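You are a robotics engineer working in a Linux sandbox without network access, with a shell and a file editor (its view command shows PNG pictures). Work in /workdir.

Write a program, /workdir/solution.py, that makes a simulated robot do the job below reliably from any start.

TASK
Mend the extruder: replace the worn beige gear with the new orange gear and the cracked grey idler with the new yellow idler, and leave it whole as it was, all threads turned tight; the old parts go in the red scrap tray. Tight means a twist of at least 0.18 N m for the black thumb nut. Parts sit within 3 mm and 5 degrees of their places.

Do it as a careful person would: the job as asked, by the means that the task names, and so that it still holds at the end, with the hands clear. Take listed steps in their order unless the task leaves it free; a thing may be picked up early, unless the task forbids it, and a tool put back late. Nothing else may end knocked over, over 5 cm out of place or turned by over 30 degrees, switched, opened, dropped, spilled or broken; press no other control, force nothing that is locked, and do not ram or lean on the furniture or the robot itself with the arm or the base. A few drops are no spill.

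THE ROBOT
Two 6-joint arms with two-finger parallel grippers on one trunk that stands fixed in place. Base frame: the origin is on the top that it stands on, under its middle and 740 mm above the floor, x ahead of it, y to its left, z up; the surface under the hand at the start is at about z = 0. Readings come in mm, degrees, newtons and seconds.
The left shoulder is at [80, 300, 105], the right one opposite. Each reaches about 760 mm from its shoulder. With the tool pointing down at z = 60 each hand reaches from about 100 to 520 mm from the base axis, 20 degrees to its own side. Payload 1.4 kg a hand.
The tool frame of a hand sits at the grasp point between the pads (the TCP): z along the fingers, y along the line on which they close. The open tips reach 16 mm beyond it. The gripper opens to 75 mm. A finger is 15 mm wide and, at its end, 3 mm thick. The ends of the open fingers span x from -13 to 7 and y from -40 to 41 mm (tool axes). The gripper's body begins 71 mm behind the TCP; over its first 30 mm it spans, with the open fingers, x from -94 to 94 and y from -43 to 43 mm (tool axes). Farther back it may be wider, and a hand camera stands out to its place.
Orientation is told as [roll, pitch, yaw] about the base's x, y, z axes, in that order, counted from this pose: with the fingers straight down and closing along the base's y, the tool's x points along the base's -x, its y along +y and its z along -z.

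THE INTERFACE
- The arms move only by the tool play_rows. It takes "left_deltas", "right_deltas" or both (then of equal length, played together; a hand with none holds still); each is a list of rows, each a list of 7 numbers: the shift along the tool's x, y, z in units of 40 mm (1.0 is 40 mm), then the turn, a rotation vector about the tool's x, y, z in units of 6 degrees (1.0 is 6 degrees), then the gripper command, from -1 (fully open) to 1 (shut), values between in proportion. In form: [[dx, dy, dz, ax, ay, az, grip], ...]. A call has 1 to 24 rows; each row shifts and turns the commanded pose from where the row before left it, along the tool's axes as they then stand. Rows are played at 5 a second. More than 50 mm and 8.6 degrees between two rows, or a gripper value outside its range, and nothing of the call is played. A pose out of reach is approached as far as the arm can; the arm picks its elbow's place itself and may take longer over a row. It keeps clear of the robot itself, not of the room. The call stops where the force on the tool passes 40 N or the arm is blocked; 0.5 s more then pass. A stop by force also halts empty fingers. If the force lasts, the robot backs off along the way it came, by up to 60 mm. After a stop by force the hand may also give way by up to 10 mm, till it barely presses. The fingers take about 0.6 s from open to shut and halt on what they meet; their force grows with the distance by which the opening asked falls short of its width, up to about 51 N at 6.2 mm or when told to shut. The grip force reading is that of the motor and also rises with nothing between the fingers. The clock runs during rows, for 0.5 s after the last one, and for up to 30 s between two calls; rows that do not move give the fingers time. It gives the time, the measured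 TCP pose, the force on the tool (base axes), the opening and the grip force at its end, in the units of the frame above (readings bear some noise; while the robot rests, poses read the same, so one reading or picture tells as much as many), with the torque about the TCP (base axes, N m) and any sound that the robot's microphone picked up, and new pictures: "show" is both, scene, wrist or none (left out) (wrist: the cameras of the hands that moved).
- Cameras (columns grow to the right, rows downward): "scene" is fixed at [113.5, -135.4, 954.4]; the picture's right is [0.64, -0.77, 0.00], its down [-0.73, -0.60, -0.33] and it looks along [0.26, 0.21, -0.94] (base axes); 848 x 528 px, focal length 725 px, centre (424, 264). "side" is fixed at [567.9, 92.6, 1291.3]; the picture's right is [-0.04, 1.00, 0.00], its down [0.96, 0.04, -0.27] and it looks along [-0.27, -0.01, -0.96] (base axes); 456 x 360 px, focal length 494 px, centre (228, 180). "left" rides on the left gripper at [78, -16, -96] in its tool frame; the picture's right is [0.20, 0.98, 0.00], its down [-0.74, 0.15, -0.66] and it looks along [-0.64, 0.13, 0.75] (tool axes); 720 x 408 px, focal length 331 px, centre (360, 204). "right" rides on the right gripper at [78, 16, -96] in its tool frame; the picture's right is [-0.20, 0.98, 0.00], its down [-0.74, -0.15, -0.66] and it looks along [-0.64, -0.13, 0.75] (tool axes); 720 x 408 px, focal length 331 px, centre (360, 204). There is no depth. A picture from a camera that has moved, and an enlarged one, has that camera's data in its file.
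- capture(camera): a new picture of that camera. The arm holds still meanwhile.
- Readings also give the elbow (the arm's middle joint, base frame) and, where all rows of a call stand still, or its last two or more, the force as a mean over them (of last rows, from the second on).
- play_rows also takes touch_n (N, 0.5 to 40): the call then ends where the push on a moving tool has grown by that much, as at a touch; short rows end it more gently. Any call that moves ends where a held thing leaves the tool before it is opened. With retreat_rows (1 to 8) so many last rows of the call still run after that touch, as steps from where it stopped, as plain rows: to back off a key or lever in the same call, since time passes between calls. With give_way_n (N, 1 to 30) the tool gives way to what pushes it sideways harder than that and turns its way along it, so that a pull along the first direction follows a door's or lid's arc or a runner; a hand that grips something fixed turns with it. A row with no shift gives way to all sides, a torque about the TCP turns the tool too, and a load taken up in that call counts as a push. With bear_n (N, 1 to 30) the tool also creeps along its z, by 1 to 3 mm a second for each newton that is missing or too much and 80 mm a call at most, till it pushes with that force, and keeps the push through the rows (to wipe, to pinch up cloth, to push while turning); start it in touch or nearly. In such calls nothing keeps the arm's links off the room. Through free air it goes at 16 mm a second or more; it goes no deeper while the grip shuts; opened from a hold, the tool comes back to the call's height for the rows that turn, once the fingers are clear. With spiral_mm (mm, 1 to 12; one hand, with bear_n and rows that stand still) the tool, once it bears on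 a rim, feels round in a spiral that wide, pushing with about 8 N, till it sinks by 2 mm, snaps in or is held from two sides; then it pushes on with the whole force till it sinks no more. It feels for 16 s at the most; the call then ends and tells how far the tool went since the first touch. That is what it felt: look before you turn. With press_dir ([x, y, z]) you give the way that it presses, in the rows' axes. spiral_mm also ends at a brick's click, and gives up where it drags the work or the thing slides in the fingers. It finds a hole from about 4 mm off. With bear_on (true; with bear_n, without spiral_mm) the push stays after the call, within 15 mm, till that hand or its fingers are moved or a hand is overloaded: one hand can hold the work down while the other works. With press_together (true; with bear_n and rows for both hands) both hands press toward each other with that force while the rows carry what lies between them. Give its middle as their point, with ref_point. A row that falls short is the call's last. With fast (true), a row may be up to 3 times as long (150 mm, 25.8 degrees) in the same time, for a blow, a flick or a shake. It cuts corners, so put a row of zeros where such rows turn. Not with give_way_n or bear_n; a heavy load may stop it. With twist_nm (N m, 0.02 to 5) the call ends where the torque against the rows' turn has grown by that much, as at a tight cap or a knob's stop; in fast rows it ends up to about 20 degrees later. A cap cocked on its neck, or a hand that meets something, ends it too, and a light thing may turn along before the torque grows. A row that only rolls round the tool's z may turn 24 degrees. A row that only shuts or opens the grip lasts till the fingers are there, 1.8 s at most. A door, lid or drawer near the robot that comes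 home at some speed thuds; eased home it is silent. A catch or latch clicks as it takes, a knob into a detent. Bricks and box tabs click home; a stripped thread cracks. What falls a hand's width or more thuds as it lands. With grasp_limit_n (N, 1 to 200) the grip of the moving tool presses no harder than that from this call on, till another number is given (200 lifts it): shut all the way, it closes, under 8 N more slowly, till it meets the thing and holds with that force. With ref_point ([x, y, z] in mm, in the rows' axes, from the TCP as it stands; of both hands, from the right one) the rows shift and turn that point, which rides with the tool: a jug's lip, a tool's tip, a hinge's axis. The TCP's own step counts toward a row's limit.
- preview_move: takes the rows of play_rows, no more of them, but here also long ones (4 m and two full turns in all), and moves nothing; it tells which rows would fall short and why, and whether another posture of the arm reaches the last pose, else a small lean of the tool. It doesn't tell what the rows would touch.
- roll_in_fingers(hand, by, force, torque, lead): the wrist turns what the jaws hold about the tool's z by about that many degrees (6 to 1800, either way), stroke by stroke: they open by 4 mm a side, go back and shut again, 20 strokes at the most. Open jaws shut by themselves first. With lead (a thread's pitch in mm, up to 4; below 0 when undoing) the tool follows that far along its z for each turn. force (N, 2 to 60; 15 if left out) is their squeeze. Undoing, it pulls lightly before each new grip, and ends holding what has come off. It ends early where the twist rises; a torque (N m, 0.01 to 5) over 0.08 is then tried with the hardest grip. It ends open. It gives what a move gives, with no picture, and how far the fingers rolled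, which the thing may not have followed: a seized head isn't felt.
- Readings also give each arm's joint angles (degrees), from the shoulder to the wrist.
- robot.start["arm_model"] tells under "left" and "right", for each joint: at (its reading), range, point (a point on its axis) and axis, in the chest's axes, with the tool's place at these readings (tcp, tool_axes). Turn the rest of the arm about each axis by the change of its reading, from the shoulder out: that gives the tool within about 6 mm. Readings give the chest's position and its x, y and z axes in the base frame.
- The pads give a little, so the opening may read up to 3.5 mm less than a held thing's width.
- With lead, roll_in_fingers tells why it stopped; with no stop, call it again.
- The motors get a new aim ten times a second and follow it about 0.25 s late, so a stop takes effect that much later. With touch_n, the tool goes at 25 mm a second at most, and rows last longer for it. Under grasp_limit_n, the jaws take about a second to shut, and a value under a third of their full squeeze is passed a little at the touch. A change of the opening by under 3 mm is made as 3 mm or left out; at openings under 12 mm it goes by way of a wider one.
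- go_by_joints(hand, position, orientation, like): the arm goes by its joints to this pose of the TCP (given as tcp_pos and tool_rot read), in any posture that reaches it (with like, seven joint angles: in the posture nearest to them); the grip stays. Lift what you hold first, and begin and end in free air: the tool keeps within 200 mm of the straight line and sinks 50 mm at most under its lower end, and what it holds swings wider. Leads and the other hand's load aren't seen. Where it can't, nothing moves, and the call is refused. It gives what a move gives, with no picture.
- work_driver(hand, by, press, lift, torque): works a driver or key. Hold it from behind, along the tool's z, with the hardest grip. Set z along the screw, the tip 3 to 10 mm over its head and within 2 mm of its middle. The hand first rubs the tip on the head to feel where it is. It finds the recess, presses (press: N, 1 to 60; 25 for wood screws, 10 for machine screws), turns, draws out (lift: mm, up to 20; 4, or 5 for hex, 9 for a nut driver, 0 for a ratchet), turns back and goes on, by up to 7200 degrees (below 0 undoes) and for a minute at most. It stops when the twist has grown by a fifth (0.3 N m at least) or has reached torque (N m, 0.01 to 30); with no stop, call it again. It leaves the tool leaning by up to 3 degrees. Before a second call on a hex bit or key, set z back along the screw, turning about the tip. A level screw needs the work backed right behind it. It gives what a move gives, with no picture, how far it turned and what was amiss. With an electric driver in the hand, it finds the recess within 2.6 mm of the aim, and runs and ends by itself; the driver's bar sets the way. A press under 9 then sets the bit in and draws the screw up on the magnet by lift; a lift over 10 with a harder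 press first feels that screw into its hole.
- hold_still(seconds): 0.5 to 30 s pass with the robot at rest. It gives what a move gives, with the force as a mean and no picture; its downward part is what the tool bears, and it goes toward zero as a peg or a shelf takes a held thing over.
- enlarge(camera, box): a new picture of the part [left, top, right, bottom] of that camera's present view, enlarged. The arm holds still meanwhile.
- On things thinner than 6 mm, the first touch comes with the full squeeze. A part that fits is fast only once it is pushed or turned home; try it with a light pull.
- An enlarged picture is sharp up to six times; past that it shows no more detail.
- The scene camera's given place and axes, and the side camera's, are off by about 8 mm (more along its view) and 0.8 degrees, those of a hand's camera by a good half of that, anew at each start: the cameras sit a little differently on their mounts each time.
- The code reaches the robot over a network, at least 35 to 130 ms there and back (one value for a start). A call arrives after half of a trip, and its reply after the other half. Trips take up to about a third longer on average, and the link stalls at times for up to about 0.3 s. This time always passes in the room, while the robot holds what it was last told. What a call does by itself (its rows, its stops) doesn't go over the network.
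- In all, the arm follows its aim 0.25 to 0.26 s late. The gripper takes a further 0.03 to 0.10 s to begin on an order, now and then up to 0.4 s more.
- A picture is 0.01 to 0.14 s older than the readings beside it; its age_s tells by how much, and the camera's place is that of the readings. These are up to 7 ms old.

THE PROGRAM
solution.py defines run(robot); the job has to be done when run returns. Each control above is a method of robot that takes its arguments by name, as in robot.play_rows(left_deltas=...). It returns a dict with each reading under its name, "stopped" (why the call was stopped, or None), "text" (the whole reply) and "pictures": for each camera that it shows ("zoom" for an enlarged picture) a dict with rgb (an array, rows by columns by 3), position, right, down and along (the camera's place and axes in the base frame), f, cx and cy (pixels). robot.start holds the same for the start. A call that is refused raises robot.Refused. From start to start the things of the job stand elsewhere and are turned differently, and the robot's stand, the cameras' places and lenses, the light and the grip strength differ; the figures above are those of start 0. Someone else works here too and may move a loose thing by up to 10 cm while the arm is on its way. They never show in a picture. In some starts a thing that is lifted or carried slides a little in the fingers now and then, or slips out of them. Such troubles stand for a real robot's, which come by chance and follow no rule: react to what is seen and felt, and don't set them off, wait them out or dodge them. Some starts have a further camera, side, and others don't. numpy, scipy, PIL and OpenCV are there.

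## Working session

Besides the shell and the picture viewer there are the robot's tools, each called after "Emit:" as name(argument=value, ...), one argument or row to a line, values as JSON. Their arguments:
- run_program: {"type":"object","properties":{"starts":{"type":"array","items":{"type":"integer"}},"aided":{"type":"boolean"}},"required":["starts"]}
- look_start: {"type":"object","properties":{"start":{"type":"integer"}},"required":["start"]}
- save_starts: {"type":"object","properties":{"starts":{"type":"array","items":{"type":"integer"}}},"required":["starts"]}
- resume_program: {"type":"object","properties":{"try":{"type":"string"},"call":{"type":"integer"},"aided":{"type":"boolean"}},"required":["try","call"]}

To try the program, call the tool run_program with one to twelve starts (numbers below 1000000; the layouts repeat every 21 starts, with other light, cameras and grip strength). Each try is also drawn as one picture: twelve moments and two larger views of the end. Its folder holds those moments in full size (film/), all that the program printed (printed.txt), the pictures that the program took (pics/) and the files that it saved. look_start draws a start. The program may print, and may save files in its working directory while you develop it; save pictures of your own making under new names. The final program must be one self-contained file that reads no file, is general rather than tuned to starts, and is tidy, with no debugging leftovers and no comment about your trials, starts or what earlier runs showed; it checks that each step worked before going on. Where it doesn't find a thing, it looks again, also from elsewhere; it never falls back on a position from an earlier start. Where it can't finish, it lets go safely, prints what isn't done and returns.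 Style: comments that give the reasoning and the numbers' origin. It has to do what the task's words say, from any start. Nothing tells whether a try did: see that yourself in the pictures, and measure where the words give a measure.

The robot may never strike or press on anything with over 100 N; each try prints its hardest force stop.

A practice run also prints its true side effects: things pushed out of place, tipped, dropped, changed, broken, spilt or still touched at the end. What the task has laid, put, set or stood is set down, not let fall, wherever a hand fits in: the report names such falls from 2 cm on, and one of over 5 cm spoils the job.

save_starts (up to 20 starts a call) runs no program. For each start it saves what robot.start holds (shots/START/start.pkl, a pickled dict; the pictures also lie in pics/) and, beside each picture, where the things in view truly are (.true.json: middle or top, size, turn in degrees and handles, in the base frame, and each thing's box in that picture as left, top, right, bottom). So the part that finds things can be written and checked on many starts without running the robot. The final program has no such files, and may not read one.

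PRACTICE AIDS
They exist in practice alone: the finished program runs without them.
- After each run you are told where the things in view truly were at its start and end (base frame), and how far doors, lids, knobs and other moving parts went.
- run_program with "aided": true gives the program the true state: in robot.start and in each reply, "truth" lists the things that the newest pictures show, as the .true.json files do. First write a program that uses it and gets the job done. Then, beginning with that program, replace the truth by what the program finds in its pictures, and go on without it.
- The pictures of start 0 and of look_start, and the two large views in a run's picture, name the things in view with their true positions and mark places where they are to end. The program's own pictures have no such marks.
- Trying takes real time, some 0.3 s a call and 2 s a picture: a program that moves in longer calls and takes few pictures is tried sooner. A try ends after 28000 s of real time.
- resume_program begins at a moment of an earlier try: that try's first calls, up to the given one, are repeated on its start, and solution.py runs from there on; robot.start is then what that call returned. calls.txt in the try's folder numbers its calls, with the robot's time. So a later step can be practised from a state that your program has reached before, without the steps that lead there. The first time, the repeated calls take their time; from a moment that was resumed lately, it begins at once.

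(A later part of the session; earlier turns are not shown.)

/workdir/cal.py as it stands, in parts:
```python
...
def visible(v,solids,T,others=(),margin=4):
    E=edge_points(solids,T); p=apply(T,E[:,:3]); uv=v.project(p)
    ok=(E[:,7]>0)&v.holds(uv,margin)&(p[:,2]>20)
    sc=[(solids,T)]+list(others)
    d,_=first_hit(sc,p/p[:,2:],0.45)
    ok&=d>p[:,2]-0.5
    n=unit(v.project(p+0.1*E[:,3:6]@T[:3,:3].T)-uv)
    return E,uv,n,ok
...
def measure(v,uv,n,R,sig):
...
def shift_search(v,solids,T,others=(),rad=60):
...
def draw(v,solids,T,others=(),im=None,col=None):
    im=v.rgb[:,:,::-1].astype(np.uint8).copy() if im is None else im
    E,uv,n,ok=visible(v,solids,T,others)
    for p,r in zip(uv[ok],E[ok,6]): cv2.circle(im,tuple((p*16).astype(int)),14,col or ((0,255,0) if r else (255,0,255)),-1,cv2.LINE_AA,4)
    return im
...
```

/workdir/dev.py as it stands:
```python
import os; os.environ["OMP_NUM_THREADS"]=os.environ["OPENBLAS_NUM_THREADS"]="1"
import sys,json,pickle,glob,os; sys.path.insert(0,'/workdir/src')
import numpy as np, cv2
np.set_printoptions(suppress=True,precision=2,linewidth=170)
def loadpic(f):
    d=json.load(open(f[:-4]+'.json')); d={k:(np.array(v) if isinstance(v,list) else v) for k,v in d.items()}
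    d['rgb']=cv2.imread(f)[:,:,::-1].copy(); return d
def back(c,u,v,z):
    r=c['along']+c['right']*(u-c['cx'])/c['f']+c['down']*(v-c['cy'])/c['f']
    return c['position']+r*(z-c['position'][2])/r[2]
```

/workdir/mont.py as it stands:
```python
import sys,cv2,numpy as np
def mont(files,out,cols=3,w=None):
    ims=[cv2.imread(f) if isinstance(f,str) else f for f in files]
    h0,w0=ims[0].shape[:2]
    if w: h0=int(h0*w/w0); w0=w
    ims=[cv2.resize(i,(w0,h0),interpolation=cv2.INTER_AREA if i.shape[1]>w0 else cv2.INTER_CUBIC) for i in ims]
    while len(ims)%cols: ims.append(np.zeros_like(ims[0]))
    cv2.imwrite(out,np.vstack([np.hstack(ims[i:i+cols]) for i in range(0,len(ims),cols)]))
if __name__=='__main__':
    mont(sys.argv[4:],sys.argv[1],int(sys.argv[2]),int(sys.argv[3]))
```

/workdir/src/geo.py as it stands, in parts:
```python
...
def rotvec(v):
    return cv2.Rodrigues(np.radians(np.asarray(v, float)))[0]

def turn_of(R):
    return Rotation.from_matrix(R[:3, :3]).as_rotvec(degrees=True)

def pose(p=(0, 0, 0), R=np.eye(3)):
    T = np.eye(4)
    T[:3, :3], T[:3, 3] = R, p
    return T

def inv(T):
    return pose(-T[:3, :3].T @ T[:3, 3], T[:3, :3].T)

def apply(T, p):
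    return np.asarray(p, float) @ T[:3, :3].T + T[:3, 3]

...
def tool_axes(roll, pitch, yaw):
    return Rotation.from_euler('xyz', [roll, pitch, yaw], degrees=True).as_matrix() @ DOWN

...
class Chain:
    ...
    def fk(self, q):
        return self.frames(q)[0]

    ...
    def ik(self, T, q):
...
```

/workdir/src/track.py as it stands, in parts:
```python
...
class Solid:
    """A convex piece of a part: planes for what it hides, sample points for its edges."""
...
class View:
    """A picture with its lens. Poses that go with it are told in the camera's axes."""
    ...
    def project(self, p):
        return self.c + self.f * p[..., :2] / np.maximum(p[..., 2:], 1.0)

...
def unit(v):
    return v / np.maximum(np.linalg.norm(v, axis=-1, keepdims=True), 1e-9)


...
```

View /workdir/v/m1.png

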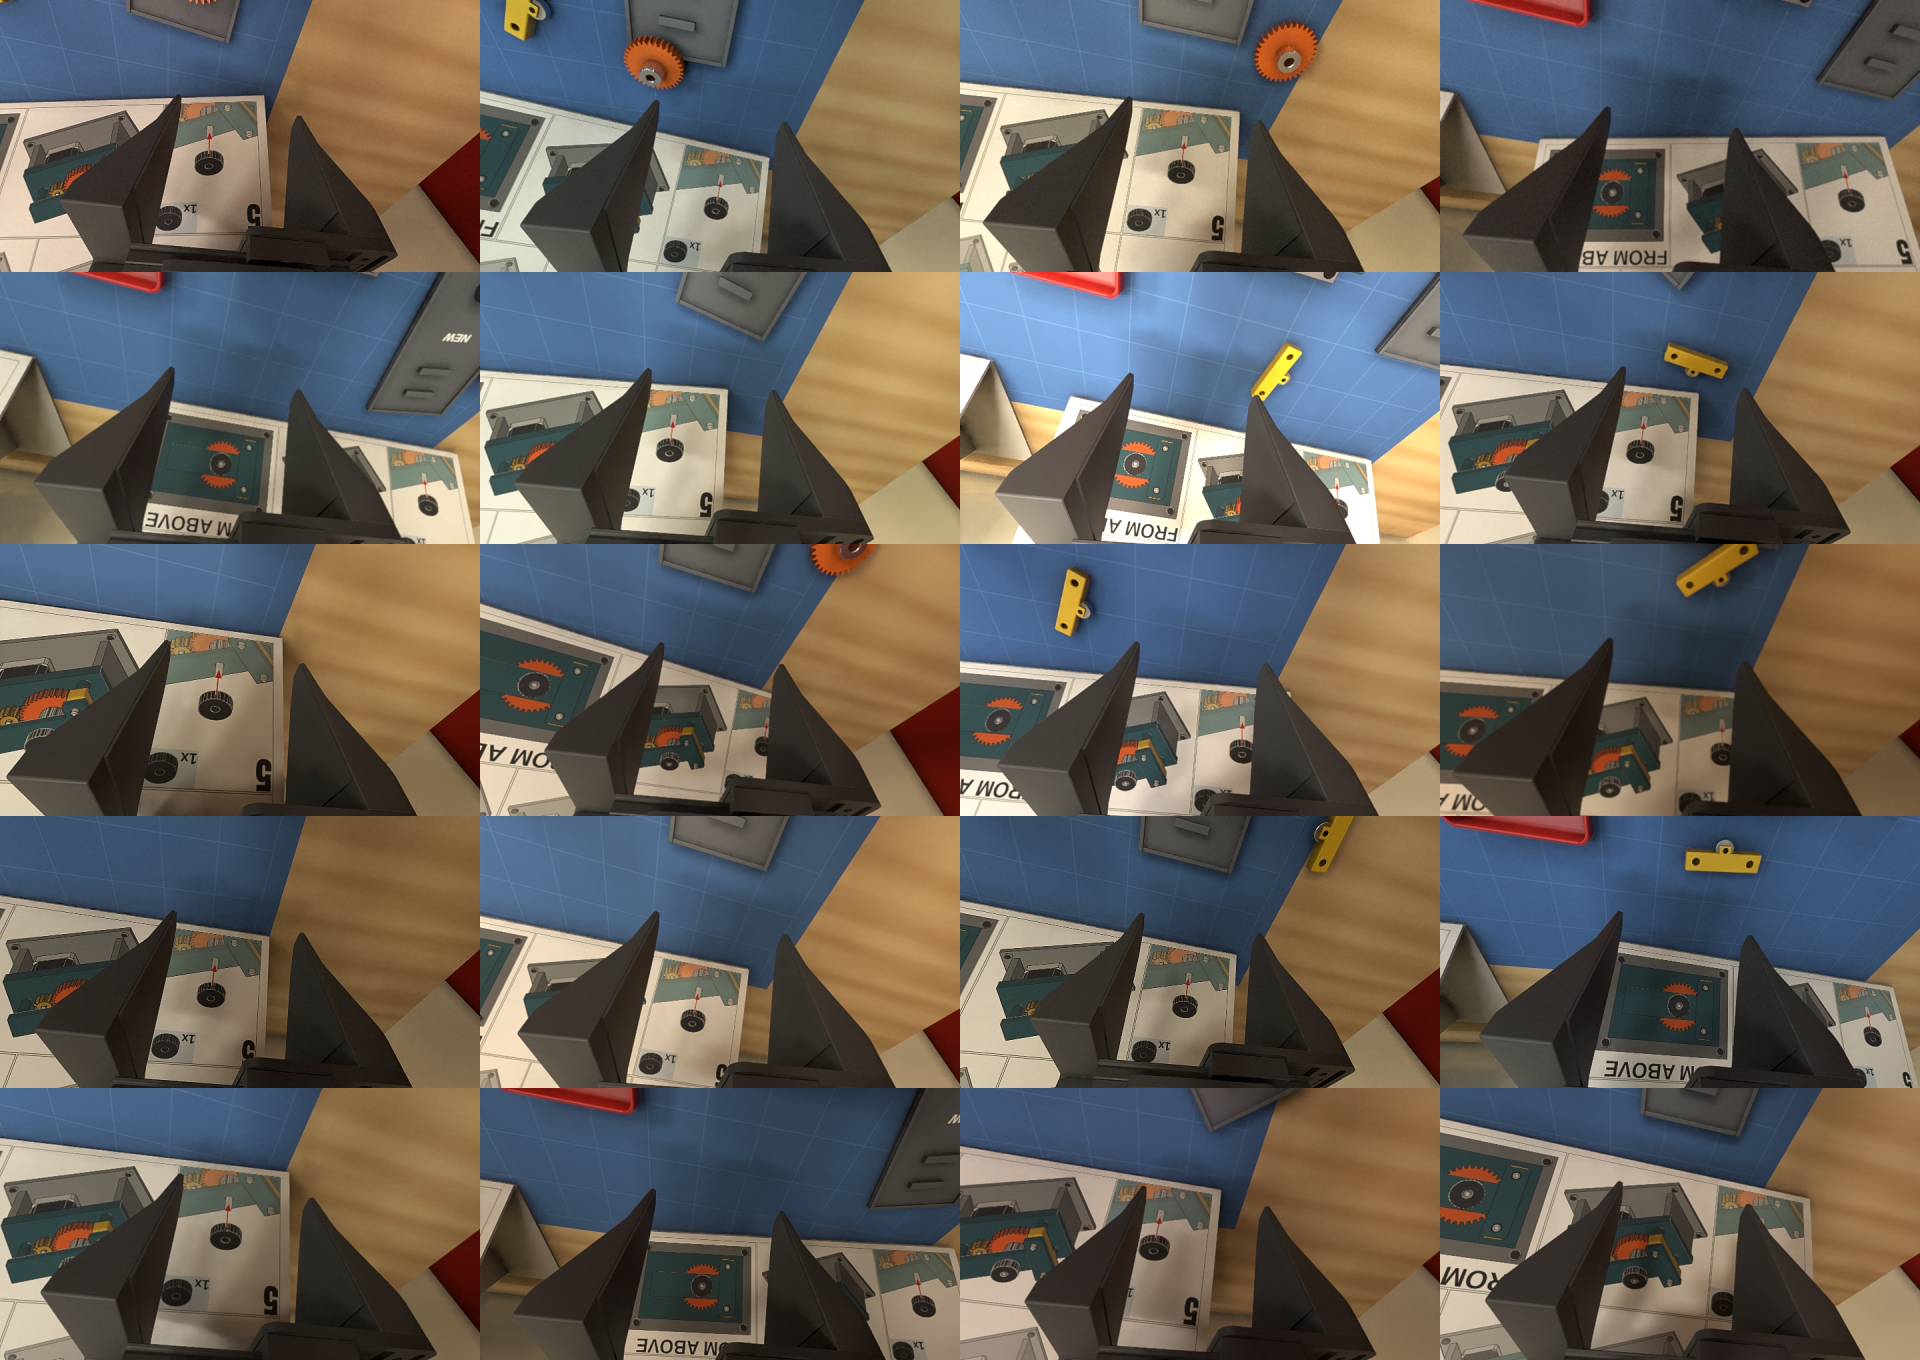

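Emit:
save_starts(
  starts=[21,22,23,24,25,26,27,28,29,30,31,32,33,34,35,36,37,38,39,40],
)

```text
shots/21: start.pkl, pics/000_scene.true.json, pics/000_right.true.json, pics/000_left.true.json, pics/000_side.true.json
shots/22: start.pkl, pics/000_scene.true.json, pics/000_right.true.json, pics/000_left.true.json, pics/000_side.true.json
shots/23: start.pkl, pics/000_scene.true.json, pics/000_right.true.json, pics/000_left.true.json, pics/000_side.true.json
shots/24: start.pkl, pics/000_scene.true.json, pics/000_right.true.json, pics/000_left.true.json, pics/000_side.true.json
shots/25: start.pkl, pics/000_scene.true.json, pics/000_right.true.json, pics/000_left.true.json, pics/000_side.true.json
shots/26: start.pkl, pics/000_scene.true.json, pics/000_right.true.json, pics/000_left.true.json, pics/000_side.true.json
shots/27: start.pkl, pics/000_scene.true.json, pics/000_right.true.json, pics/000_left.true.json, pics/000_side.true.json
shots/28: start.pkl, pics/000_scene.true.json, pics/000_right.true.json, pics/000_left.true.json, pics/000_side.true.json
shots/29: start.pkl, pics/000_scene.true.json, pics/000_right.true.json, pics/000_left.true.json, pics/000_side.true.json
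shots/30: start.pkl, pics/000_scene.true.json, pics/000_right.true.json, pics/000_left.true.json, pics/000_side.true.json
shots/31: start.pkl, pics/000_scene.true.json, pics/000_right.true.json, pics/000_left.true.json, pics/000_side.true.json
shots/32: start.pkl, pics/000_scene.true.json, pics/000_right.true.json, pics/000_left.true.json, pics/000_side.true.json
shots/33: start.pkl, pics/000_scene.true.json, pics/000_right.true.json, pics/000_left.true.json, pics/000_side.true.json
shots/34: start.pkl, pics/000_scene.true.json, pics/000_right.true.json, pics/000_left.true.json, pics/000_side.true.json
shots/35: start.pkl, pics/000_scene.true.json, pics/000_right.true.json, pics/000_left.true.json, pics/000_side.true.json
shots/36: start.pkl, pics/000_scene.true.json, pics/000_right.true.json, pics/000_left.true.json, pics/000_side.true.json
shots/37: start.pkl, pics/000_scene.true.json, pics/000_right.true.json, pics/000_left.true.json, pics/000_side.true.json
shots/38: start.pkl, pics/000_scene.true.json, pics/000_right.true.json, pics/000_left.true.json, pics/000_side.true.json
shots/39: start.pkl, pics/000_scene.true.json, pics/000_right.true.json, pics/000_left.true.json, pics/000_side.true.json
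shots/40: start.pkl, pics/000_scene.true.json, pics/000_right.true.json, pics/000_left.true.json, pics/000_side.true.json
```

```bash
cd /workdir; python3 - <<'E'
import json
for s in range(21,41):
    t=json.load(open(f'shots/{s}/pics/000_scene.true.json'))['things']
    print(s,s-21,[(th['name'][:6],th.get('centre'),th['yaw'],th.get('tilt')) for th in t if any(k in th['name'] for k in ['orange gear','yellow idler','thumb nut','extruder leaf'])])
E
cat > calf.py <<'E'
from cal import *
from mont import mont
def slab(colour,a,b,tip=False,n=8):
    """a,b: (x0,x1,y0,y1,z)"""
    V=np.array([[(r[i],r[2+j],r[4]) for i,j in ((0,0),(1,0),(1,1),(0,1))] for r in (a,b)],float)
    mid=V.mean((0,1)); N=[]
    for k in range(4):
        m=unit(np.cross(V[0,(k+1)%4]-V[0,k],V[1,k]-V[0,k])); N.append(m*np.sign(m@(V[0,k]-mid)))
    up=Z*np.sign(a[4]-b[4]); edges=[]
    def line(p,q,n1,n2,n):
        t=(np.arange(n)[:,None]+.5)/n
        edges.append(np.stack([p+t*(q-p)]+[np.tile(w,(n,1)) for w in (unit(q-p),n1,n2)],1))
    for k in range(4):
        line(V[0,k],V[1,k],N[k-1],N[k],n)
        if tip: line(V[0,k],V[0,(k+1)%4],N[k],up,3)
    return Solid(colour,N+[up,-up],[N[k]@V[0,k] for k in range(4)]+[up@V[0,0],-up@V[1,0]],edges)
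ZS=[16,13,4,-6,-18,-30,-42]
par=dict(xf=6,xft=5,toe=.03,z0=16)
for i,(xh,s) in enumerate(zip([-4,-8,-17,-28,-41,-55,-90],[2,3,4.5,7.5,12,17,22])): par[f'x{i}']=xh;par[f's{i}']=s
def build(p,w):
    S=[]
    for sg in (-1,1):
        R=[(p[f'x{i}'],p['xf'] if i else p['xft'],sg*(w/2+p['toe']*(16-z)),sg*(w/2+p[f's{i}']),z if i else p['z0']) for i,z in enumerate(ZS)]
        S+=[slab(0,R[i],R[i+1],i==0,3 if i==0 else 9) for i in range(len(R)-1)]
    return S
CAM=pose((77.7,-15.8,-96.75),Rotation.from_matrix(np.array([[0.2018,0.9794,-0.001],[-0.7393,0.1517,-0.656],[-0.6425,0.1332,0.7547]]).T).as_matrix())
if __name__=='__main__':
    obs=[]
    for s in list(range(20))+list(range(21,41)):
        st=pickle.load(open(f'shots/{s}/start.pkl','rb')); obs.append([[(View(st['pictures']['left']),75.)],np.zeros(6),inv(CAM),np.array([2.5]*3+[.3]*3)])
    for s in (3,6):
        st,L=pickle.load(open(f'runs/004_start{s}/log.pkl','rb'))
        for tag,C,q,r in L:
            if tag=='f':
                w=r['left_gripper_width'];TT=pose(r['left_tcp_pos'],tool_axes(*r['left_tool_rot']))
                obs[s][0].append((View(r['pictures']['left']),w))
            if tag=='finger':
                v=View(r['pictures']['zoom']); obs.append([[(v,w)],np.zeros(6),inv(v.read)@TT,np.array([20]*3+[3]*3)])
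    def P(o): return pose(o[1][:3],rotvec(o[1][3:]))@o[2] if o[3][0]<5 else o[2]@pose(o[1][:3],rotvec(o[1][3:]))
    for o in obs:
        v,w=o[0][0]; S=build(par,w); T=shift_search(v,S,o[2],rad=40 if o[3][0]<5 else 70)
        d=T[:3,3]-o[2][:3,3]; o[1][:3]=d if o[3][0]<5 else o[2][:3,:3].T@d
    free=[k for k in par if k!='z0']
    for it,R in enumerate([14,14,10,10,8,8,6,6,4,4,3,3,3,3]):
        H=np.eye(len(free))*(1e6 if it<2 else 2); g=np.zeros(len(free)); keep=[];rs=[]
        cache={}
        for o in obs:
            T=P(o);Js=[];Ks=[];ys=[]
            for v,w in o[0]:
                w=round(w)
                if w not in cache: cache[w]=[build(par,w)]+[build({**par,k:par[k]+1e-3},w) for k in free]
                S=cache[w][0]
                E,uv,n,ok=visible(v,S,T); ok&=E[:,6]>0; E,uv,n=E[ok],uv[ok],n[ok]
                off,wt=measure(v,uv,n,R,R*.6); sw=np.sqrt(wt/(1+(off/(R/2.5))**2)**2)*.5
                J=np.array([((v.project(apply(P([0,o[1]+1e-3*e,o[2],o[3]]),E[:,:3]))-uv)*n).sum(1)*1e3 for e in np.eye(6)]).T
                K=np.array([((v.project(apply(T,np.concatenate([s.edges[:,0] for s in Sx])[ok]))-uv)*n).sum(1)*1e3 for Sx in cache[w][1:]]).T
                Js.append(J*sw[:,None]);Ks.append(K*sw[:,None]);ys.append(off*sw); rs.append(np.sqrt(((off*sw)**2).sum()/(sw**2).sum()))
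            J=np.vstack(Js+[np.diag(1/o[3])]);K=np.vstack(Ks+[np.zeros((6,len(free)))]);y=np.concatenate(ys+[-o[1]/o[3]])
            Q,_=np.linalg.qr(J); K2=K-Q@(Q.T@K); H+=K2.T@K2; g+=K2.T@y; keep.append((J,K,y))
        x=np.linalg.solve(H,g)
        for k,d in zip(free,x): par[k]+=d
        for o,(J,K,y) in zip(obs,keep): o[1]+=np.linalg.lstsq(J,y-K@x,rcond=None)[0]
    print(np.mean(rs),{k:round(float(v),2) for k,v in par.items()})
    X=np.array([o[1] for o in obs[:40]]); print(X.mean(0),X.std(0),abs(X).max(0))
    mont([draw(o[0][-1][0],build(par,o[0][-1][1]),P(o)) for o in [obs[i] for i in (0,3,8,11,41,42)]],'v/m1.png',2,720)
E
time python3 calf.py
```

```text
21 0 [('orange', [329.0, 250.0, 24.0], 66.0, 0), ('yellow', [376.0, 65.0, 6.0], 178.0, 0), ('black ', [280.0, 80.0, 94.0], -90.0, 0)]
22 1 [('orange', [411.0, 230.0, 19.0], 24.0, 16), ('yellow', [378.0, 127.0, 6.0], 62.0, 0), ('black ', [280.0, 130.0, 94.0], -90.0, 0)]
23 2 [('orange', [385.0, 367.0, 12.0], 142.0, 0), ('yellow', [167.0, 200.0, 6.0], 19.0, 0), ('black ', [280.0, 130.0, 94.0], -90.0, 0)]
24 3 [('orange', [164.0, 465.0, 12.0], 23.0, 0), ('yellow', [370.0, 591.0, 6.0], 160.0, 0), ('black ', [280.0, 330.0, 94.0], -90.0, 0), ('extrud', [574.0, 381.0, 133.0], -76.0, 0)]
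25 4 [('orange', [363.0, 561.0, 16.0], 147.0, 10), ('yellow', [182.0, 473.0, 6.0], 32.0, 0), ('black ', [280.0, 330.0, 94.0], -90.0, 0)]
26 5 [('orange', [237.0, 359.0, 21.0], 38.0, 0), ('yellow', [199.0, 130.0, 6.0], 175.0, 0), ('black ', [280.0, 130.0, 94.0], -90.0, 0)]
27 6 [('orange', [181.0, 498.0, 19.0], -18.0, 16), ('yellow', [419.0, 384.0, 6.0], 80.0, 0), ('black ', [280.0, 330.0, 94.0], -90.0, 0)]
28 7 [('orange', [280.0, 347.0, 18.0], 144.0, 15), ('yellow', [430.0, 313.0, 6.0], -9.0, 0), ('black ', [280.0, 130.0, 94.0], -90.0, 0)]
29 8 [('orange', [252.0, 313.0, 17.0], 34.0, 11), ('yellow', [177.0, 200.0, 16.0], -65.0, 27), ('black ', [230.0, 80.0, 94.0], -90.0, 0), ('extrud', [529.0, 145.0, 133.0], -86.0, 0)]
30 9 [('orange', [323.0, 378.0, 12.0], 75.0, 0), ('yellow', [128.0, 164.0, 6.0], -61.0, 0), ('black ', [280.0, 130.0, 94.0], -90.0, 0), ('extrud', [592.0, 246.0, 133.0], -97.0, 0)]
31 10 [('orange', [148.0, 130.0, 12.0], -5.0, 0), ('yellow', [420.0, 172.0, 6.0], 68.0, 0), ('black ', [280.0, 130.0, 94.0], -90.0, 0), ('extrud', [596.0, 214.0, 133.0], -85.0, 0)]
32 11 [('orange', [184.0, 184.0, 12.0], 14.0, 0), ('yellow', [365.0, 323.0, 11.0], 44.0, 12), ('black ', [280.0, 130.0, 94.0], -90.0, 0), ('extrud', [603.0, 218.0, 133.0], -87.0, 0)]
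33 12 [('orange', [311.0, 130.0, 12.0], 160.0, 0), ('yellow', [259.0, 324.0, 10.0], 63.0, 28), ('black ', [230.0, 80.0, 94.0], -90.0, 0)]
34 13 [('orange', [349.0, 72.0, 16.0], 167.0, 9), ('yellow', [229.0, 372.0, 6.0], 73.0, 0), ('black ', [280.0, 130.0, 94.0], -90.0, 0)]
35 14 [('orange', [162.0, 228.0, 12.0], 31.0, 0), ('yellow', [330.0, 397.0, 6.0], -84.0, 0), ('black ', [280.0, 130.0, 94.0], -90.0, 0), ('extrud', [578.0, 157.0, 133.0], -91.0, 0)]
36 15 [('orange', [140.0, 513.0, 21.0], 155.0, 0), ('yellow', [375.0, 331.0, 6.0], -174.0, 0), ('black ', [280.0, 330.0, 94.0], -90.0, 0)]
37 16 [('orange', [145.0, 188.0, 12.0], -65.0, 0), ('yellow', [110.0, 80.0, 6.0], 106.0, 0), ('black ', [230.0, 80.0, 94.0], -90.0, 0), ('extrud', [542.0, 151.0, 133.0], -83.0, 0)]
38 17 [('orange', [287.0, 409.0, 19.0], 106.0, 5), ('yellow', [124.0, 496.0, 6.0], 10.0, 0), ('black ', [280.0, 330.0, 94.0], -90.0, 0)]
39 18 [('orange', [248.0, 175.0, 17.0], 91.0, 11), ('yellow', [254.0, 285.0, 14.0], 42.0, 3), ('black ', [230.0, 80.0, 94.0], -90.0, 0)]
40 19 [('orange', [196.0, 359.0, 17.0], 68.0, 12), ('yellow', [295.0, 358.0, 11.0], 65.0, 16), ('black ', [230.0, 130.0, 94.0], -90.0, 0), ('extrud', [529.0, 237.0, 133.0], -91.0, 0)]
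0.3827580254477627 {'xf': 5.13, 'xft': 5.34, 'toe': 0.05, 'z0': 16.0, 'x0': -6.7, 's0': 2.61, 'x1': -9.93, 's1': 3.37, 'x2': -19.56, 's2': 5.02, 'x3': -28.36, 's3': 6.51, 'x4': -38.81, 's4': 10.49, 'x5': -48.97, 's5': 15.68, 'x6': -83.92, 's6': 20.63}
[ 0.97  1.   -1.29 -0.06  0.07  0.05] [2.82 2.43 4.59 0.16 0.2  0.2 ] [6.78 6.1  9.34 0.64 0.62 0.56]
real	0m17.513s
user	0m14.831s
sys	0m2.637s
```

View /workdir/v/m1.png

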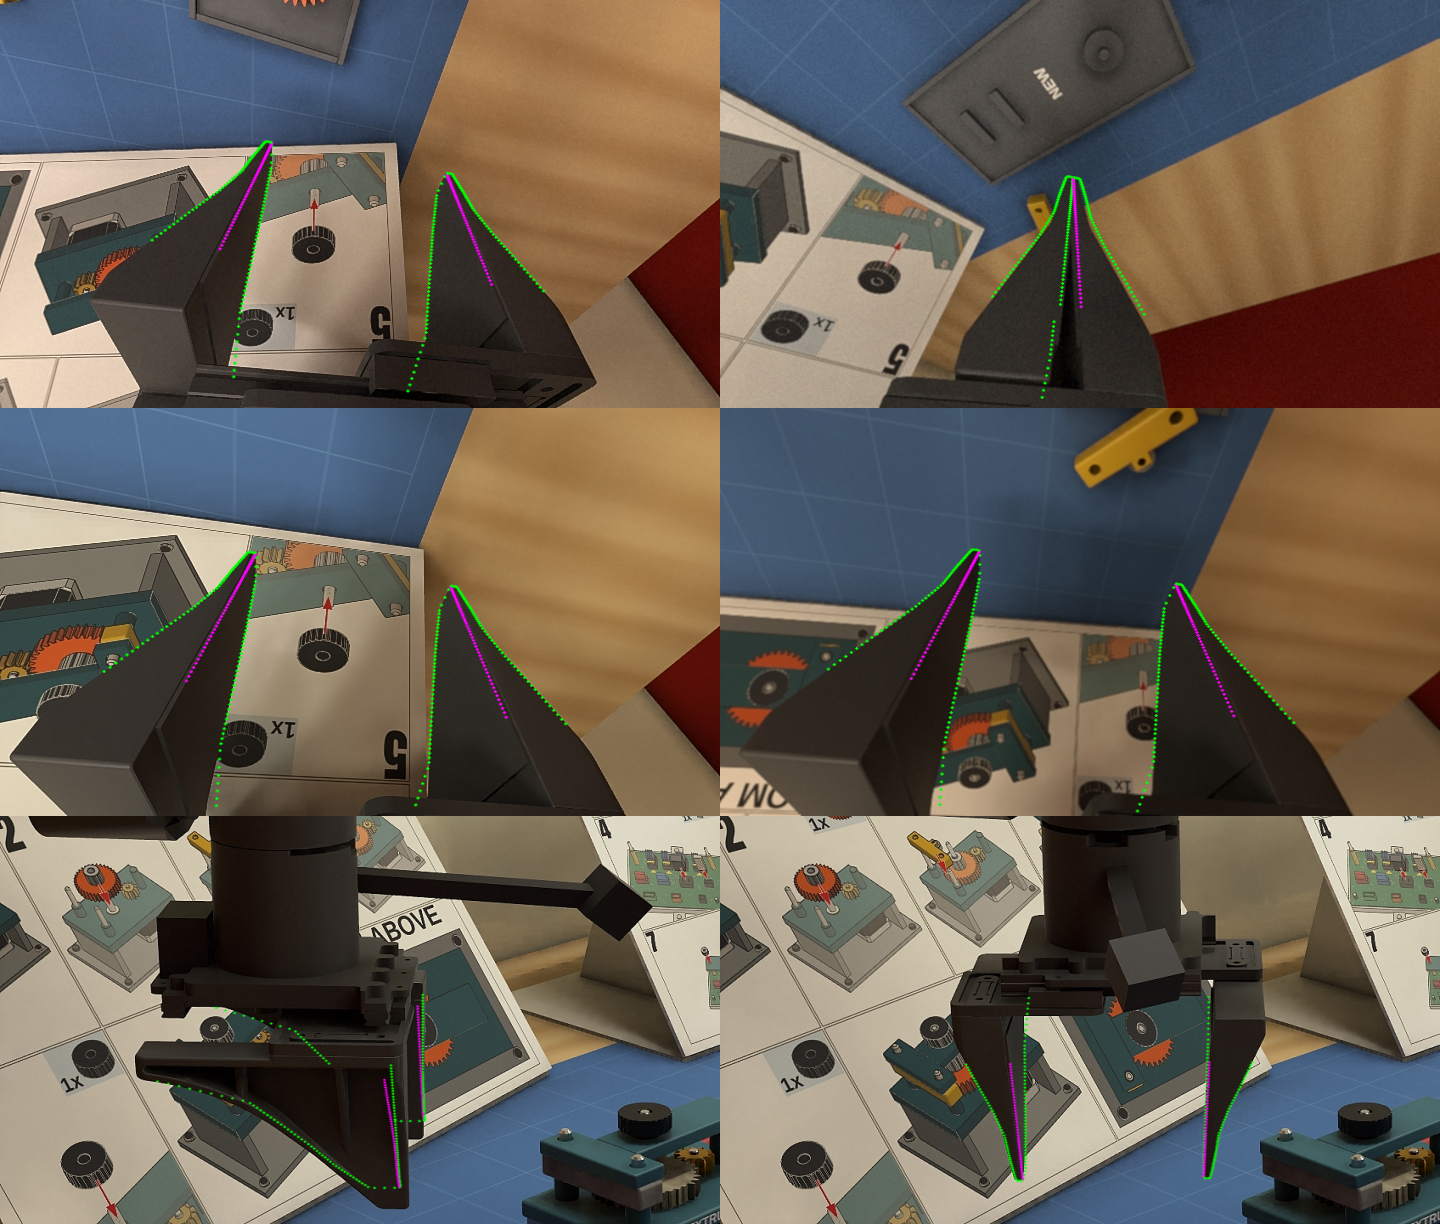

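```bash
cd /workdir; sed -i "s/            if tag=='finger':/            if False:/; s/for i in (0,3,8,11,41,42)/for i in (0,3,8,11)/; s/^ZS=.*/ZS=[16,13,4,-6,-18,-30,-42,-52]/; s/zip(\[-4,-8,-17,-28,-41,-55,-90\],\[2,3,4.5,7.5,12,17,22\])/zip([-6,-9,-19,-28,-39,-50,-84,-95],[2.6,3.3,5,6.5,10.5,15.7,20.6,24])/" calf.py; python3 calf.py
cat > src/exp2.py <<'E'
import pickle
np.set_printoptions(suppress=True,precision=2,linewidth=170)
def run(robot):
    ch=Chain(robot.start)
    st={'q':ch.ik(pose(robot.start['left_tcp_pos'],tool_axes(*robot.start['left_tool_rot'])),ch.at)}
    log=[]
    def meas(r): return ch.ik(pose(r['left_tcp_pos'],tool_axes(*r['left_tool_rot'])),st['q'])
    def play(qs,tag,show=None,still=1):
        rows=[];C=ch.fk(st['q'])
        for q in qs:
            N=ch.fk(q);d=inv(C)@N;rows.append(list(d[:3,3]/40)+list(turn_of(d)/6)+[-1]);C=N
        rows+=[[0]*6+[-1]]*still
        st['q']=np.array(qs[-1],float)
        kw={'show':show} if show else {}
        r=robot.play_rows(left_deltas=rows,**kw)
        if 'reach' in r['text'] or r['stopped']: print(tag,r['stopped'],[l for l in r['text'].split('\n') if 'reach' in l])
        log.append((tag,st['q'].copy(),meas(r),r)); return r
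    def joint(q,tag,show=None):
        q=np.array(q,float);q0=st['q'];k=int(np.ceil(abs(q-q0).max()/5))
        return play([q0+(q-q0)*(i+1)/k for i in range(k)],tag,show)
    joint([0,0,85,84,90,0],'up')
    for j6,j5 in ((-90,65),(-90,115)):
        print(j6,j5,ch.fk(np.array([0,-5,70,85,j5,j6])))
    joint([0,-5,70,85,90,-90],'s')
    for j5 in (65,115):
        T=ch.fk(np.array([0,-5,70,85,j5,-90.]))
        if T[1,2]>0: J5=j5
    joint([-70,-5,70,85,J5,-90],'survey','wrist')
    for a in (-45,-20,5,30,55):
        joint([a,-5,70,85,J5,-90],'survey','wrist')
    joint([30,-5,70,85,90,-90],'s')
    P=pose((280,130,150),tool_axes(0,0,-90)); q0=ch.ik(P,st['q']); print(q0)
    joint(q0,'s')
    rng=np.random.default_rng(0)
    L=np.array([.35,.6,.85,.55,.55,.65])
    def report(tag,errs):
        e=np.array(errs); print(tag,'mean',e.mean(0),'sd',e.std(0))
    def err(q,P): return np.r_[log[-1][2]-q,np.array(log[-1][3]['left_tcp_pos'])-P[:3,3]]
    def tgt():
        Q=P.copy();Q[:3,3]+=rng.uniform(-2,2,3);return ch.ik(Q,q0),Q
    sg=np.array([1,1,1,-1,1,1])
    for name,ramp in (('fast',[2.5,2.5,0]),('mid',[2.5,2.5,1.6,.8,0]),('slow',[2.5,2.5,2,1.5,1,.75,.5,.25,0])):
        es=[]
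        for i in range(8):
            q,Q=tgt(); play([q+sg*(L-a) for a in ramp],name); es.append(err(q,Q))
        report(name,es)
    for name,amp in (('dither',[2.4,-2.4,2,-2,1.7,-1.7,1.4,-1.4,1.1,-1.1,.8,-.8,0]),('dither2',[2.2,2.2,-2,-2,1.7,1.7,-1.4,-1.4,1.2,1.2,-1,-1,0])):
        es=[]
        for i in range(8):
            q,Q=tgt(); play([q+sg*L*a for a in amp],name); es.append(err(q,Q))
        report(name,es)
    # fine steps in one joint
    for j in (0,2,3,4):
        q=q0.copy(); q[j]-=2; play([q],'b'); out=[]
        for i in range(16):
            q=q.copy();q[j]+=.2 if i>3 else .5; play([q],'fine',still=0); out.append(log[-1][2][j]-q0[j])
        print('fine',j,np.array(out)); play([q0],'b')
    es=[]
    for i in range(5):
        q,Q=tgt(); r=robot.go_by_joints(hand='left',position=list(Q[:3,3]),orientation=[0,0,-90]); print(r['time'],np.array(r['left_tcp_pos'])-Q[:3,3],meas(r)-q)
    print(r['text'])
    pickle.dump((robot.start,log),open('log.pkl','wb'))
E
cat src/geo.py src/exp2.py > solution.py
```

```text
0.3600454426490818 {'xf': 6.16, 'xft': 6.26, 'toe': 0.04, 'z0': 16.0, 'x0': -6.72, 's0': 2.31, 'x1': -9.73, 's1': 3.03, 'x2': -19.08, 's2': 4.68, 'x3': -27.2, 's3': 6.15, 'x4': -37.1, 's4': 10.08, 'x5': -46.7, 's5': 15.27, 'x6': -82.24, 's6': 20.23, 'x7': -95.02, 's7': 24.35}
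[ 0.6   1.64 -1.74 -0.1   0.07  0.1 ] [2.66 2.41 4.51 0.19 0.18 0.21] [6.52 6.54 9.47 0.78 0.43 0.57]
```

Emit:
run_program(
  starts=[8,7],
)

```text
start 8: the program ran to its end; ended at 185 s after 127 calls; force stops 0; side effects: none; picture: runs/006_start8/film.png
truly, at the start (base frame, mm): orange gear middle [252.0, 313.0, 17.0], turned 34.0 degrees; yellow idler middle [177.0, 200.0, 16.0], turned -65.0 degrees; extruder cover middle [230.0, 70.0, 84.0], turned -90.0 degrees; black thumb nut middle [230.0, 80.0, 94.0], turned -90.0 degrees; worn beige gear middle [230.0, 80.0, 67.0], turned -90.0 degrees; cracked grey idler middle [230.0, 105.0, 73.0], turned -90.0 degrees; red scrap tray top [245.0, -78.0, 4.0], turned -90.0 degrees; fan bridge middle [375.0, -380.0, 23.0], turned -90.0 degrees; bridge rest middle [375.0, -380.0, 6.0], turned -90.0 degrees; controller leaflet middle [529.0, -380.0, 133.0], turned -90.0 degrees; stepper driver middle [290.0, -228.0, 18.0], turned -90.0 degrees; stepper driver middle [290.0, -176.0, 18.0], turned -90.0 degrees; extruder leaflet middle [529.0, 145.0, 133.0], turned -86.0 degrees; stepper driver middle [240.0, -228.0, 18.0], turned -90.0 degrees; spares board middle [225.0, 236.0, 11.0], turned -78.0 degrees; driver holder middle [240.0, -202.0, 6.0], turned -90.0 degrees
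truly, at the end (base frame, mm): orange gear middle [252.0, 313.0, 17.0], turned 34.0 degrees; yellow idler middle [177.0, 200.0, 16.0], turned -65.0 degrees; extruder cover middle [230.0, 70.0, 84.0], turned -90.0 degrees; black thumb nut middle [230.0, 80.0, 94.0], turned -90.0 degrees; worn beige gear middle [230.0, 80.0, 67.0], turned -90.0 degrees; cracked grey idler middle [230.0, 105.0, 73.0], turned -90.0 degrees; red scrap tray top [245.0, -78.0, 4.0], turned -90.0 degrees; fan bridge middle [375.0, -380.0, 23.0], turned -90.0 degrees; motor pinion middle [230.0, 45.0, 60.0], turned to 0.0 degrees (shut 0.0, open 360.0); bridge rest middle [375.0, -380.0, 6.0], turned -90.0 degrees; controller leaflet middle [529.0, -380.0, 133.0], turned -90.0 degrees; stepper driver middle [290.0, -228.0, 18.0], turned -90.0 degrees; spares board middle [225.0, 236.0, 11.0], turned -78.0 degrees; stepper driver middle [290.0, -176.0, 18.0], turned -90.0 degrees; stepper driver middle [240.0, -228.0, 18.0], turned -90.0 degrees; driver holder middle [240.0, -202.0, 6.0], turned -90.0 degrees
truly, parts that move: motor pinion turns from 0 (shut) to 360 (open) degrees: 0 at the start, 0 to 0 on the way, 0 at the end
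-90 65 [[  0.21   0.87   0.45 375.14]
 [  0.91   0.    -0.42 269.47]
 [ -0.37   0.5   -0.78 315.19]
 [  0.     0.     0.     1.  ]]
-90 115 [[ -0.21   0.87   0.45 356.53]
 [  0.91   0.     0.42 410.07]
 [  0.37   0.5   -0.78 347.41]
 [  0.     0.     0.     1.  ]]
[ 44.17   7.8   90.56  81.64  90.   -45.84]
fast mean [ 0.33 -0.39  0.15 -0.04 -0.13  0.28 -1.99 -1.05  1.03] sd [0.16 0.25 0.29 0.17 0.07 0.17 0.91 0.66 0.74]
mid mean [ 0.19 -0.32  0.07 -0.08 -0.21  0.33 -1.37 -1.03  0.98] sd [0.13 0.16 0.33 0.25 0.12 0.17 0.44 0.47 0.8 ]
slow mean [-0.25 -0.44  0.47 -0.36 -0.35 -0.08 -0.37  0.67 -0.24] sd [0.11 0.24 0.24 0.18 0.05 0.11 0.55 0.52 0.28]
dither mean [-0.08 -0.35  0.55 -0.28 -0.08 -0.08 -0.74  0.97 -0.74] sd [0.11 0.26 0.32 0.21 0.03 0.12 0.38 0.75 1.54]
dither2 mean [-0.19 -0.25  0.95 -0.6  -0.13 -0.23 -0.45  1.35 -2.94] sd [0.15 0.21 0.42 0.21 0.04 0.17 0.78 0.99 1.64]
fine 0 [-1.63 -1.45 -0.99 -0.53 -0.36 -0.25 -0.11  0.21  0.43  0.64  0.86  0.86  1.3   1.55  1.77  1.8 ]
fine 2 [-0.82 -0.91 -0.58 -0.06  0.12  0.48  0.51  1.    0.94  0.94  1.34  1.52  1.51  1.78  1.93  2.38]
fine 3 [-2.12 -1.99 -1.59 -1.02 -0.81 -0.79 -0.25 -0.18 -0.16 -0.04  0.08  0.41  0.65  0.65  0.65  1.39]
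fine 4 [-1.27 -1.27 -1.13 -0.85 -0.57 -0.57 -0.14  0.07  0.14  0.35  0.64  0.71  0.99  1.27  1.34  1.62]
182.2 [-0.28  2.48 -0.56] [ 0.12 -0.76  1.04 -0.58  0.7  -0.19]
183.0 [-1.05  3.16  2.23] [ 0.13 -0.93  0.6   0.03  0.7  -0.18]
183.8 [-1.75  3.7   1.9 ] [ 0.13 -0.98  0.76  0.07  0.7  -0.07]
184.6 [0.25 2.16 0.18] [ 0.13 -0.41  0.52 -0.19  0.78 -0.17]
185.4 [-1.54  2.46  1.25] [ 0.31 -0.71  0.62  0.01  0.78  0.11]
time: 185.4
left_tcp_pos: [279.7, 132.7, 150.4]
left_tool_rot: [0.6, 0.5, -90.2]
left_force: [-3.1, 1.9, -2.1]
left_ft_torque: [0.08, -0.04, 0.02]
left_gripper_width: 75.2
left_grasp_force: 0.0
left_joint angles: [44.3, 7.2, 0.0, 91.2, 81.4, 90.8, -45.9]
left_elbow: [97.9, 262.9, 367.0]
right_tcp_pos: [397.9, -293.8, 123.7]
right_tool_rot: [0.6, 0.7, -0.3]
right_force: [-0.5, 0.4, -0.9]
right_ft_torque: [0.03, 0.0, 0.01]
right_gripper_width: 75.2
right_grasp_force: 0.0
right_joint angles: [0.6, 25.5, 0.0, 73.7, 81.5, 89.4, 0.9]
right_elbow: [194.0, -298.9, 342.9]
chest position: [-0.2, -0.1, 105.0]
chest axes: [[1.0, 0.0, 0.0], [0.0, 1.0, 0.0], [0.0, 0.0, 1.0]]

start 7: the program ran to its end; ended at 183 s after 127 calls; force stops 0; side effects: none; picture: runs/006_start7/film.png
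truly, at the start (base frame, mm): orange gear middle [280.0, 347.0, 18.0], turned 144.0 degrees; yellow idler middle [430.0, 313.0, 6.0], turned -9.0 degrees; extruder cover middle [280.0, 120.0, 84.0], turned -90.0 degrees; black thumb nut middle [280.0, 130.0, 94.0], turned -90.0 degrees; worn beige gear middle [280.0, 130.0, 67.0], turned -90.0 degrees; cracked grey idler middle [280.0, 155.0, 73.0], turned -90.0 degrees; red scrap tray top [295.0, -28.0, 4.0], turned -90.0 degrees; fan bridge middle [425.0, -330.0, 23.0], turned -90.0 degrees; bridge rest middle [425.0, -330.0, 6.0], turned -90.0 degrees; stepper driver middle [340.0, -178.0, 18.0], turned -90.0 degrees; spares board middle [263.0, 291.0, 11.0], turned -121.0 degrees; controller leaflet middle [579.0, -330.0, 133.0], turned -90.0 degrees; stepper driver middle [290.0, -178.0, 18.0], turned -90.0 degrees; stepper driver middle [340.0, -126.0, 18.0], turned -90.0 degrees; driver holder middle [290.0, -152.0, 6.0], turned -90.0 degrees; stepper driver middle [290.0, -126.0, 18.0], turned -90.0 degrees
truly, at the end (base frame, mm): orange gear middle [280.0, 347.0, 18.0], turned 144.0 degrees; yellow idler middle [430.0, 313.0, 6.0], turned -9.0 degrees; extruder cover middle [280.0, 120.0, 84.0], turned -90.0 degrees; black thumb nut middle [280.0, 130.0, 94.0], turned -90.0 degrees; worn beige gear middle [280.0, 130.0, 67.0], turned -90.0 degrees; cracked grey idler middle [280.0, 155.0, 73.0], turned -90.0 degrees; red scrap tray top [295.0, -28.0, 4.0], turned -90.0 degrees; motor pinion middle [280.0, 95.0, 60.0], turned to 0.0 degrees (shut 0.0, open 360.0); fan bridge middle [425.0, -330.0, 23.0], turned -90.0 degrees; bridge rest middle [425.0, -330.0, 6.0], turned -90.0 degrees; stepper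 driver middle [340.0, -178.0, 18.0], turned -90.0 degrees; controller leaflet middle [579.0, -330.0, 133.0], turned -90.0 degrees; stepper driver middle [290.0, -178.0, 18.0], turned -90.0 degrees; stepper driver middle [340.0, -126.0, 18.0], turned -90.0 degrees; driver holder middle [290.0, -152.0, 6.0], turned -90.0 degrees; spares board middle [263.0, 291.0, 11.0], turned -121.0 degrees
truly, parts that move: motor pinion turns from 0 (shut) to 360 (open) degrees: 0 at the start, 0 to 0 on the way, 0 at the end
-90 65 [[  0.21   0.87   0.45 375.49]
 [  0.91   0.    -0.42 269.77]
 [ -0.37   0.5   -0.78 315.18]
 [  0.     0.     0.     1.  ]]
-90 115 [[ -0.21   0.87   0.45 356.87]
 [  0.91   0.     0.42 410.27]
 [  0.37   0.5   -0.78 347.42]
 [  0.     0.     0.     1.  ]]
[ 44.25   7.79  90.57  81.64  90.01 -45.76]
fast mean [ 0.12 -0.35  0.34 -0.07 -0.15  0.22 -1.74  0.12  0.14] sd [0.11 0.17 0.24 0.1  0.07 0.14 0.65 0.65 0.75]
mid mean [ 0.03 -0.38  0.22 -0.07 -0.22  0.22 -1.3  -0.02  0.71] sd [0.17 0.08 0.21 0.16 0.09 0.13 0.63 0.54 0.54]
slow mean [-0.04 -0.46  0.6  -0.31 -0.03  0.19 -1.04  1.02 -0.45] sd [0.08 0.18 0.25 0.19 0.12 0.14 0.29 0.49 0.53]
dither mean [-0.13 -0.39  0.83 -0.39 -0.02 -0.13 -0.89  1.74 -1.66] sd [0.07 0.21 0.22 0.08 0.03 0.1  0.47 0.68 0.92]
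dither2 mean [-0.13 -0.19  0.62 -0.39 -0.01 -0.06 -0.24  1.1  -1.75] sd [0.11 0.08 0.23 0.14 0.04 0.12 0.56 0.35 0.97]
fine 0 [-1.76 -1.47 -0.97 -0.32 -0.25 -0.05  0.26  0.44  0.62  0.82  1.01  1.2   1.48  1.68  1.9   2.1 ]
fine 2 [-0.84 -0.79 -0.69 -0.39 -0.08  0.37  0.57  0.61  0.74  1.2   1.22  1.3   1.64  1.72  2.07  2.05]
fine 3 [-1.98 -1.99 -1.62 -1.21 -1.01 -0.74 -0.46 -0.12 -0.13  0.16  0.41  0.5   0.69  1.03  1.03  1.24]
fine 4 [-1.34 -1.34 -1.2  -0.78 -0.35 -0.35 -0.07  0.21  0.21  0.64  0.64  1.06  1.06  1.06  1.49  1.49]
179.8 [-0.08  2.68 -1.16] [-0.01 -0.64  1.04 -0.56  0.56 -0.31]
180.6 [-0.75  3.06  1.83] [-0.02 -0.8   0.53  0.05  0.49 -0.32]
181.3 [-1.95  3.5   2.3 ] [ 0.11 -0.97  0.64  0.18  0.56 -0.09]
182.1 [0.15 1.86 0.68] [ 0.06 -0.42  0.37 -0.1   0.56 -0.14]
182.8 [-1.64  2.16  1.65] [ 0.25 -0.73  0.51  0.07  0.56  0.05]
time: 182.8
left_tcp_pos: [279.6, 132.4, 150.8]
left_tool_rot: [0.5, 0.3, -90.2]
left_force: [-2.9, 3.1, -1.8]
left_ft_torque: [0.03, -0.03, 0.01]
left_gripper_width: 74.9
left_grasp_force: 0.1
left_joint angles: [44.3, 7.2, 0.0, 91.1, 81.5, 90.6, -45.9]
left_elbow: [98.0, 262.8, 367.0]
right_tcp_pos: [397.9, -294.2, 121.5]
right_tool_rot: [0.6, 1.2, -0.3]
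right_force: [-0.1, -0.2, 0.1]
right_ft_torque: [-0.03, 0.01, -0.02]
right_gripper_width: 74.9
right_grasp_force: 0.2
right_joint angles: [0.6, 26.0, 0.0, 73.6, 81.7, 89.4, 0.9]
right_elbow: [196.0, -299.0, 342.1]
chest position: [0.1, 0.1, 104.9]
chest axes: [[1.0, 0.0, 0.0], [0.0, 1.0, 0.0], [0.0, 0.0, 1.0]]
```

```bash
cd /workdir
python3 mont.py v/m1.png 3 620 $(ls runs/006_start8/pics/*_left.png | tail -6) $(ls runs/006_start7/pics/*_left.png | tail -6)
```

```text
(no output)
```

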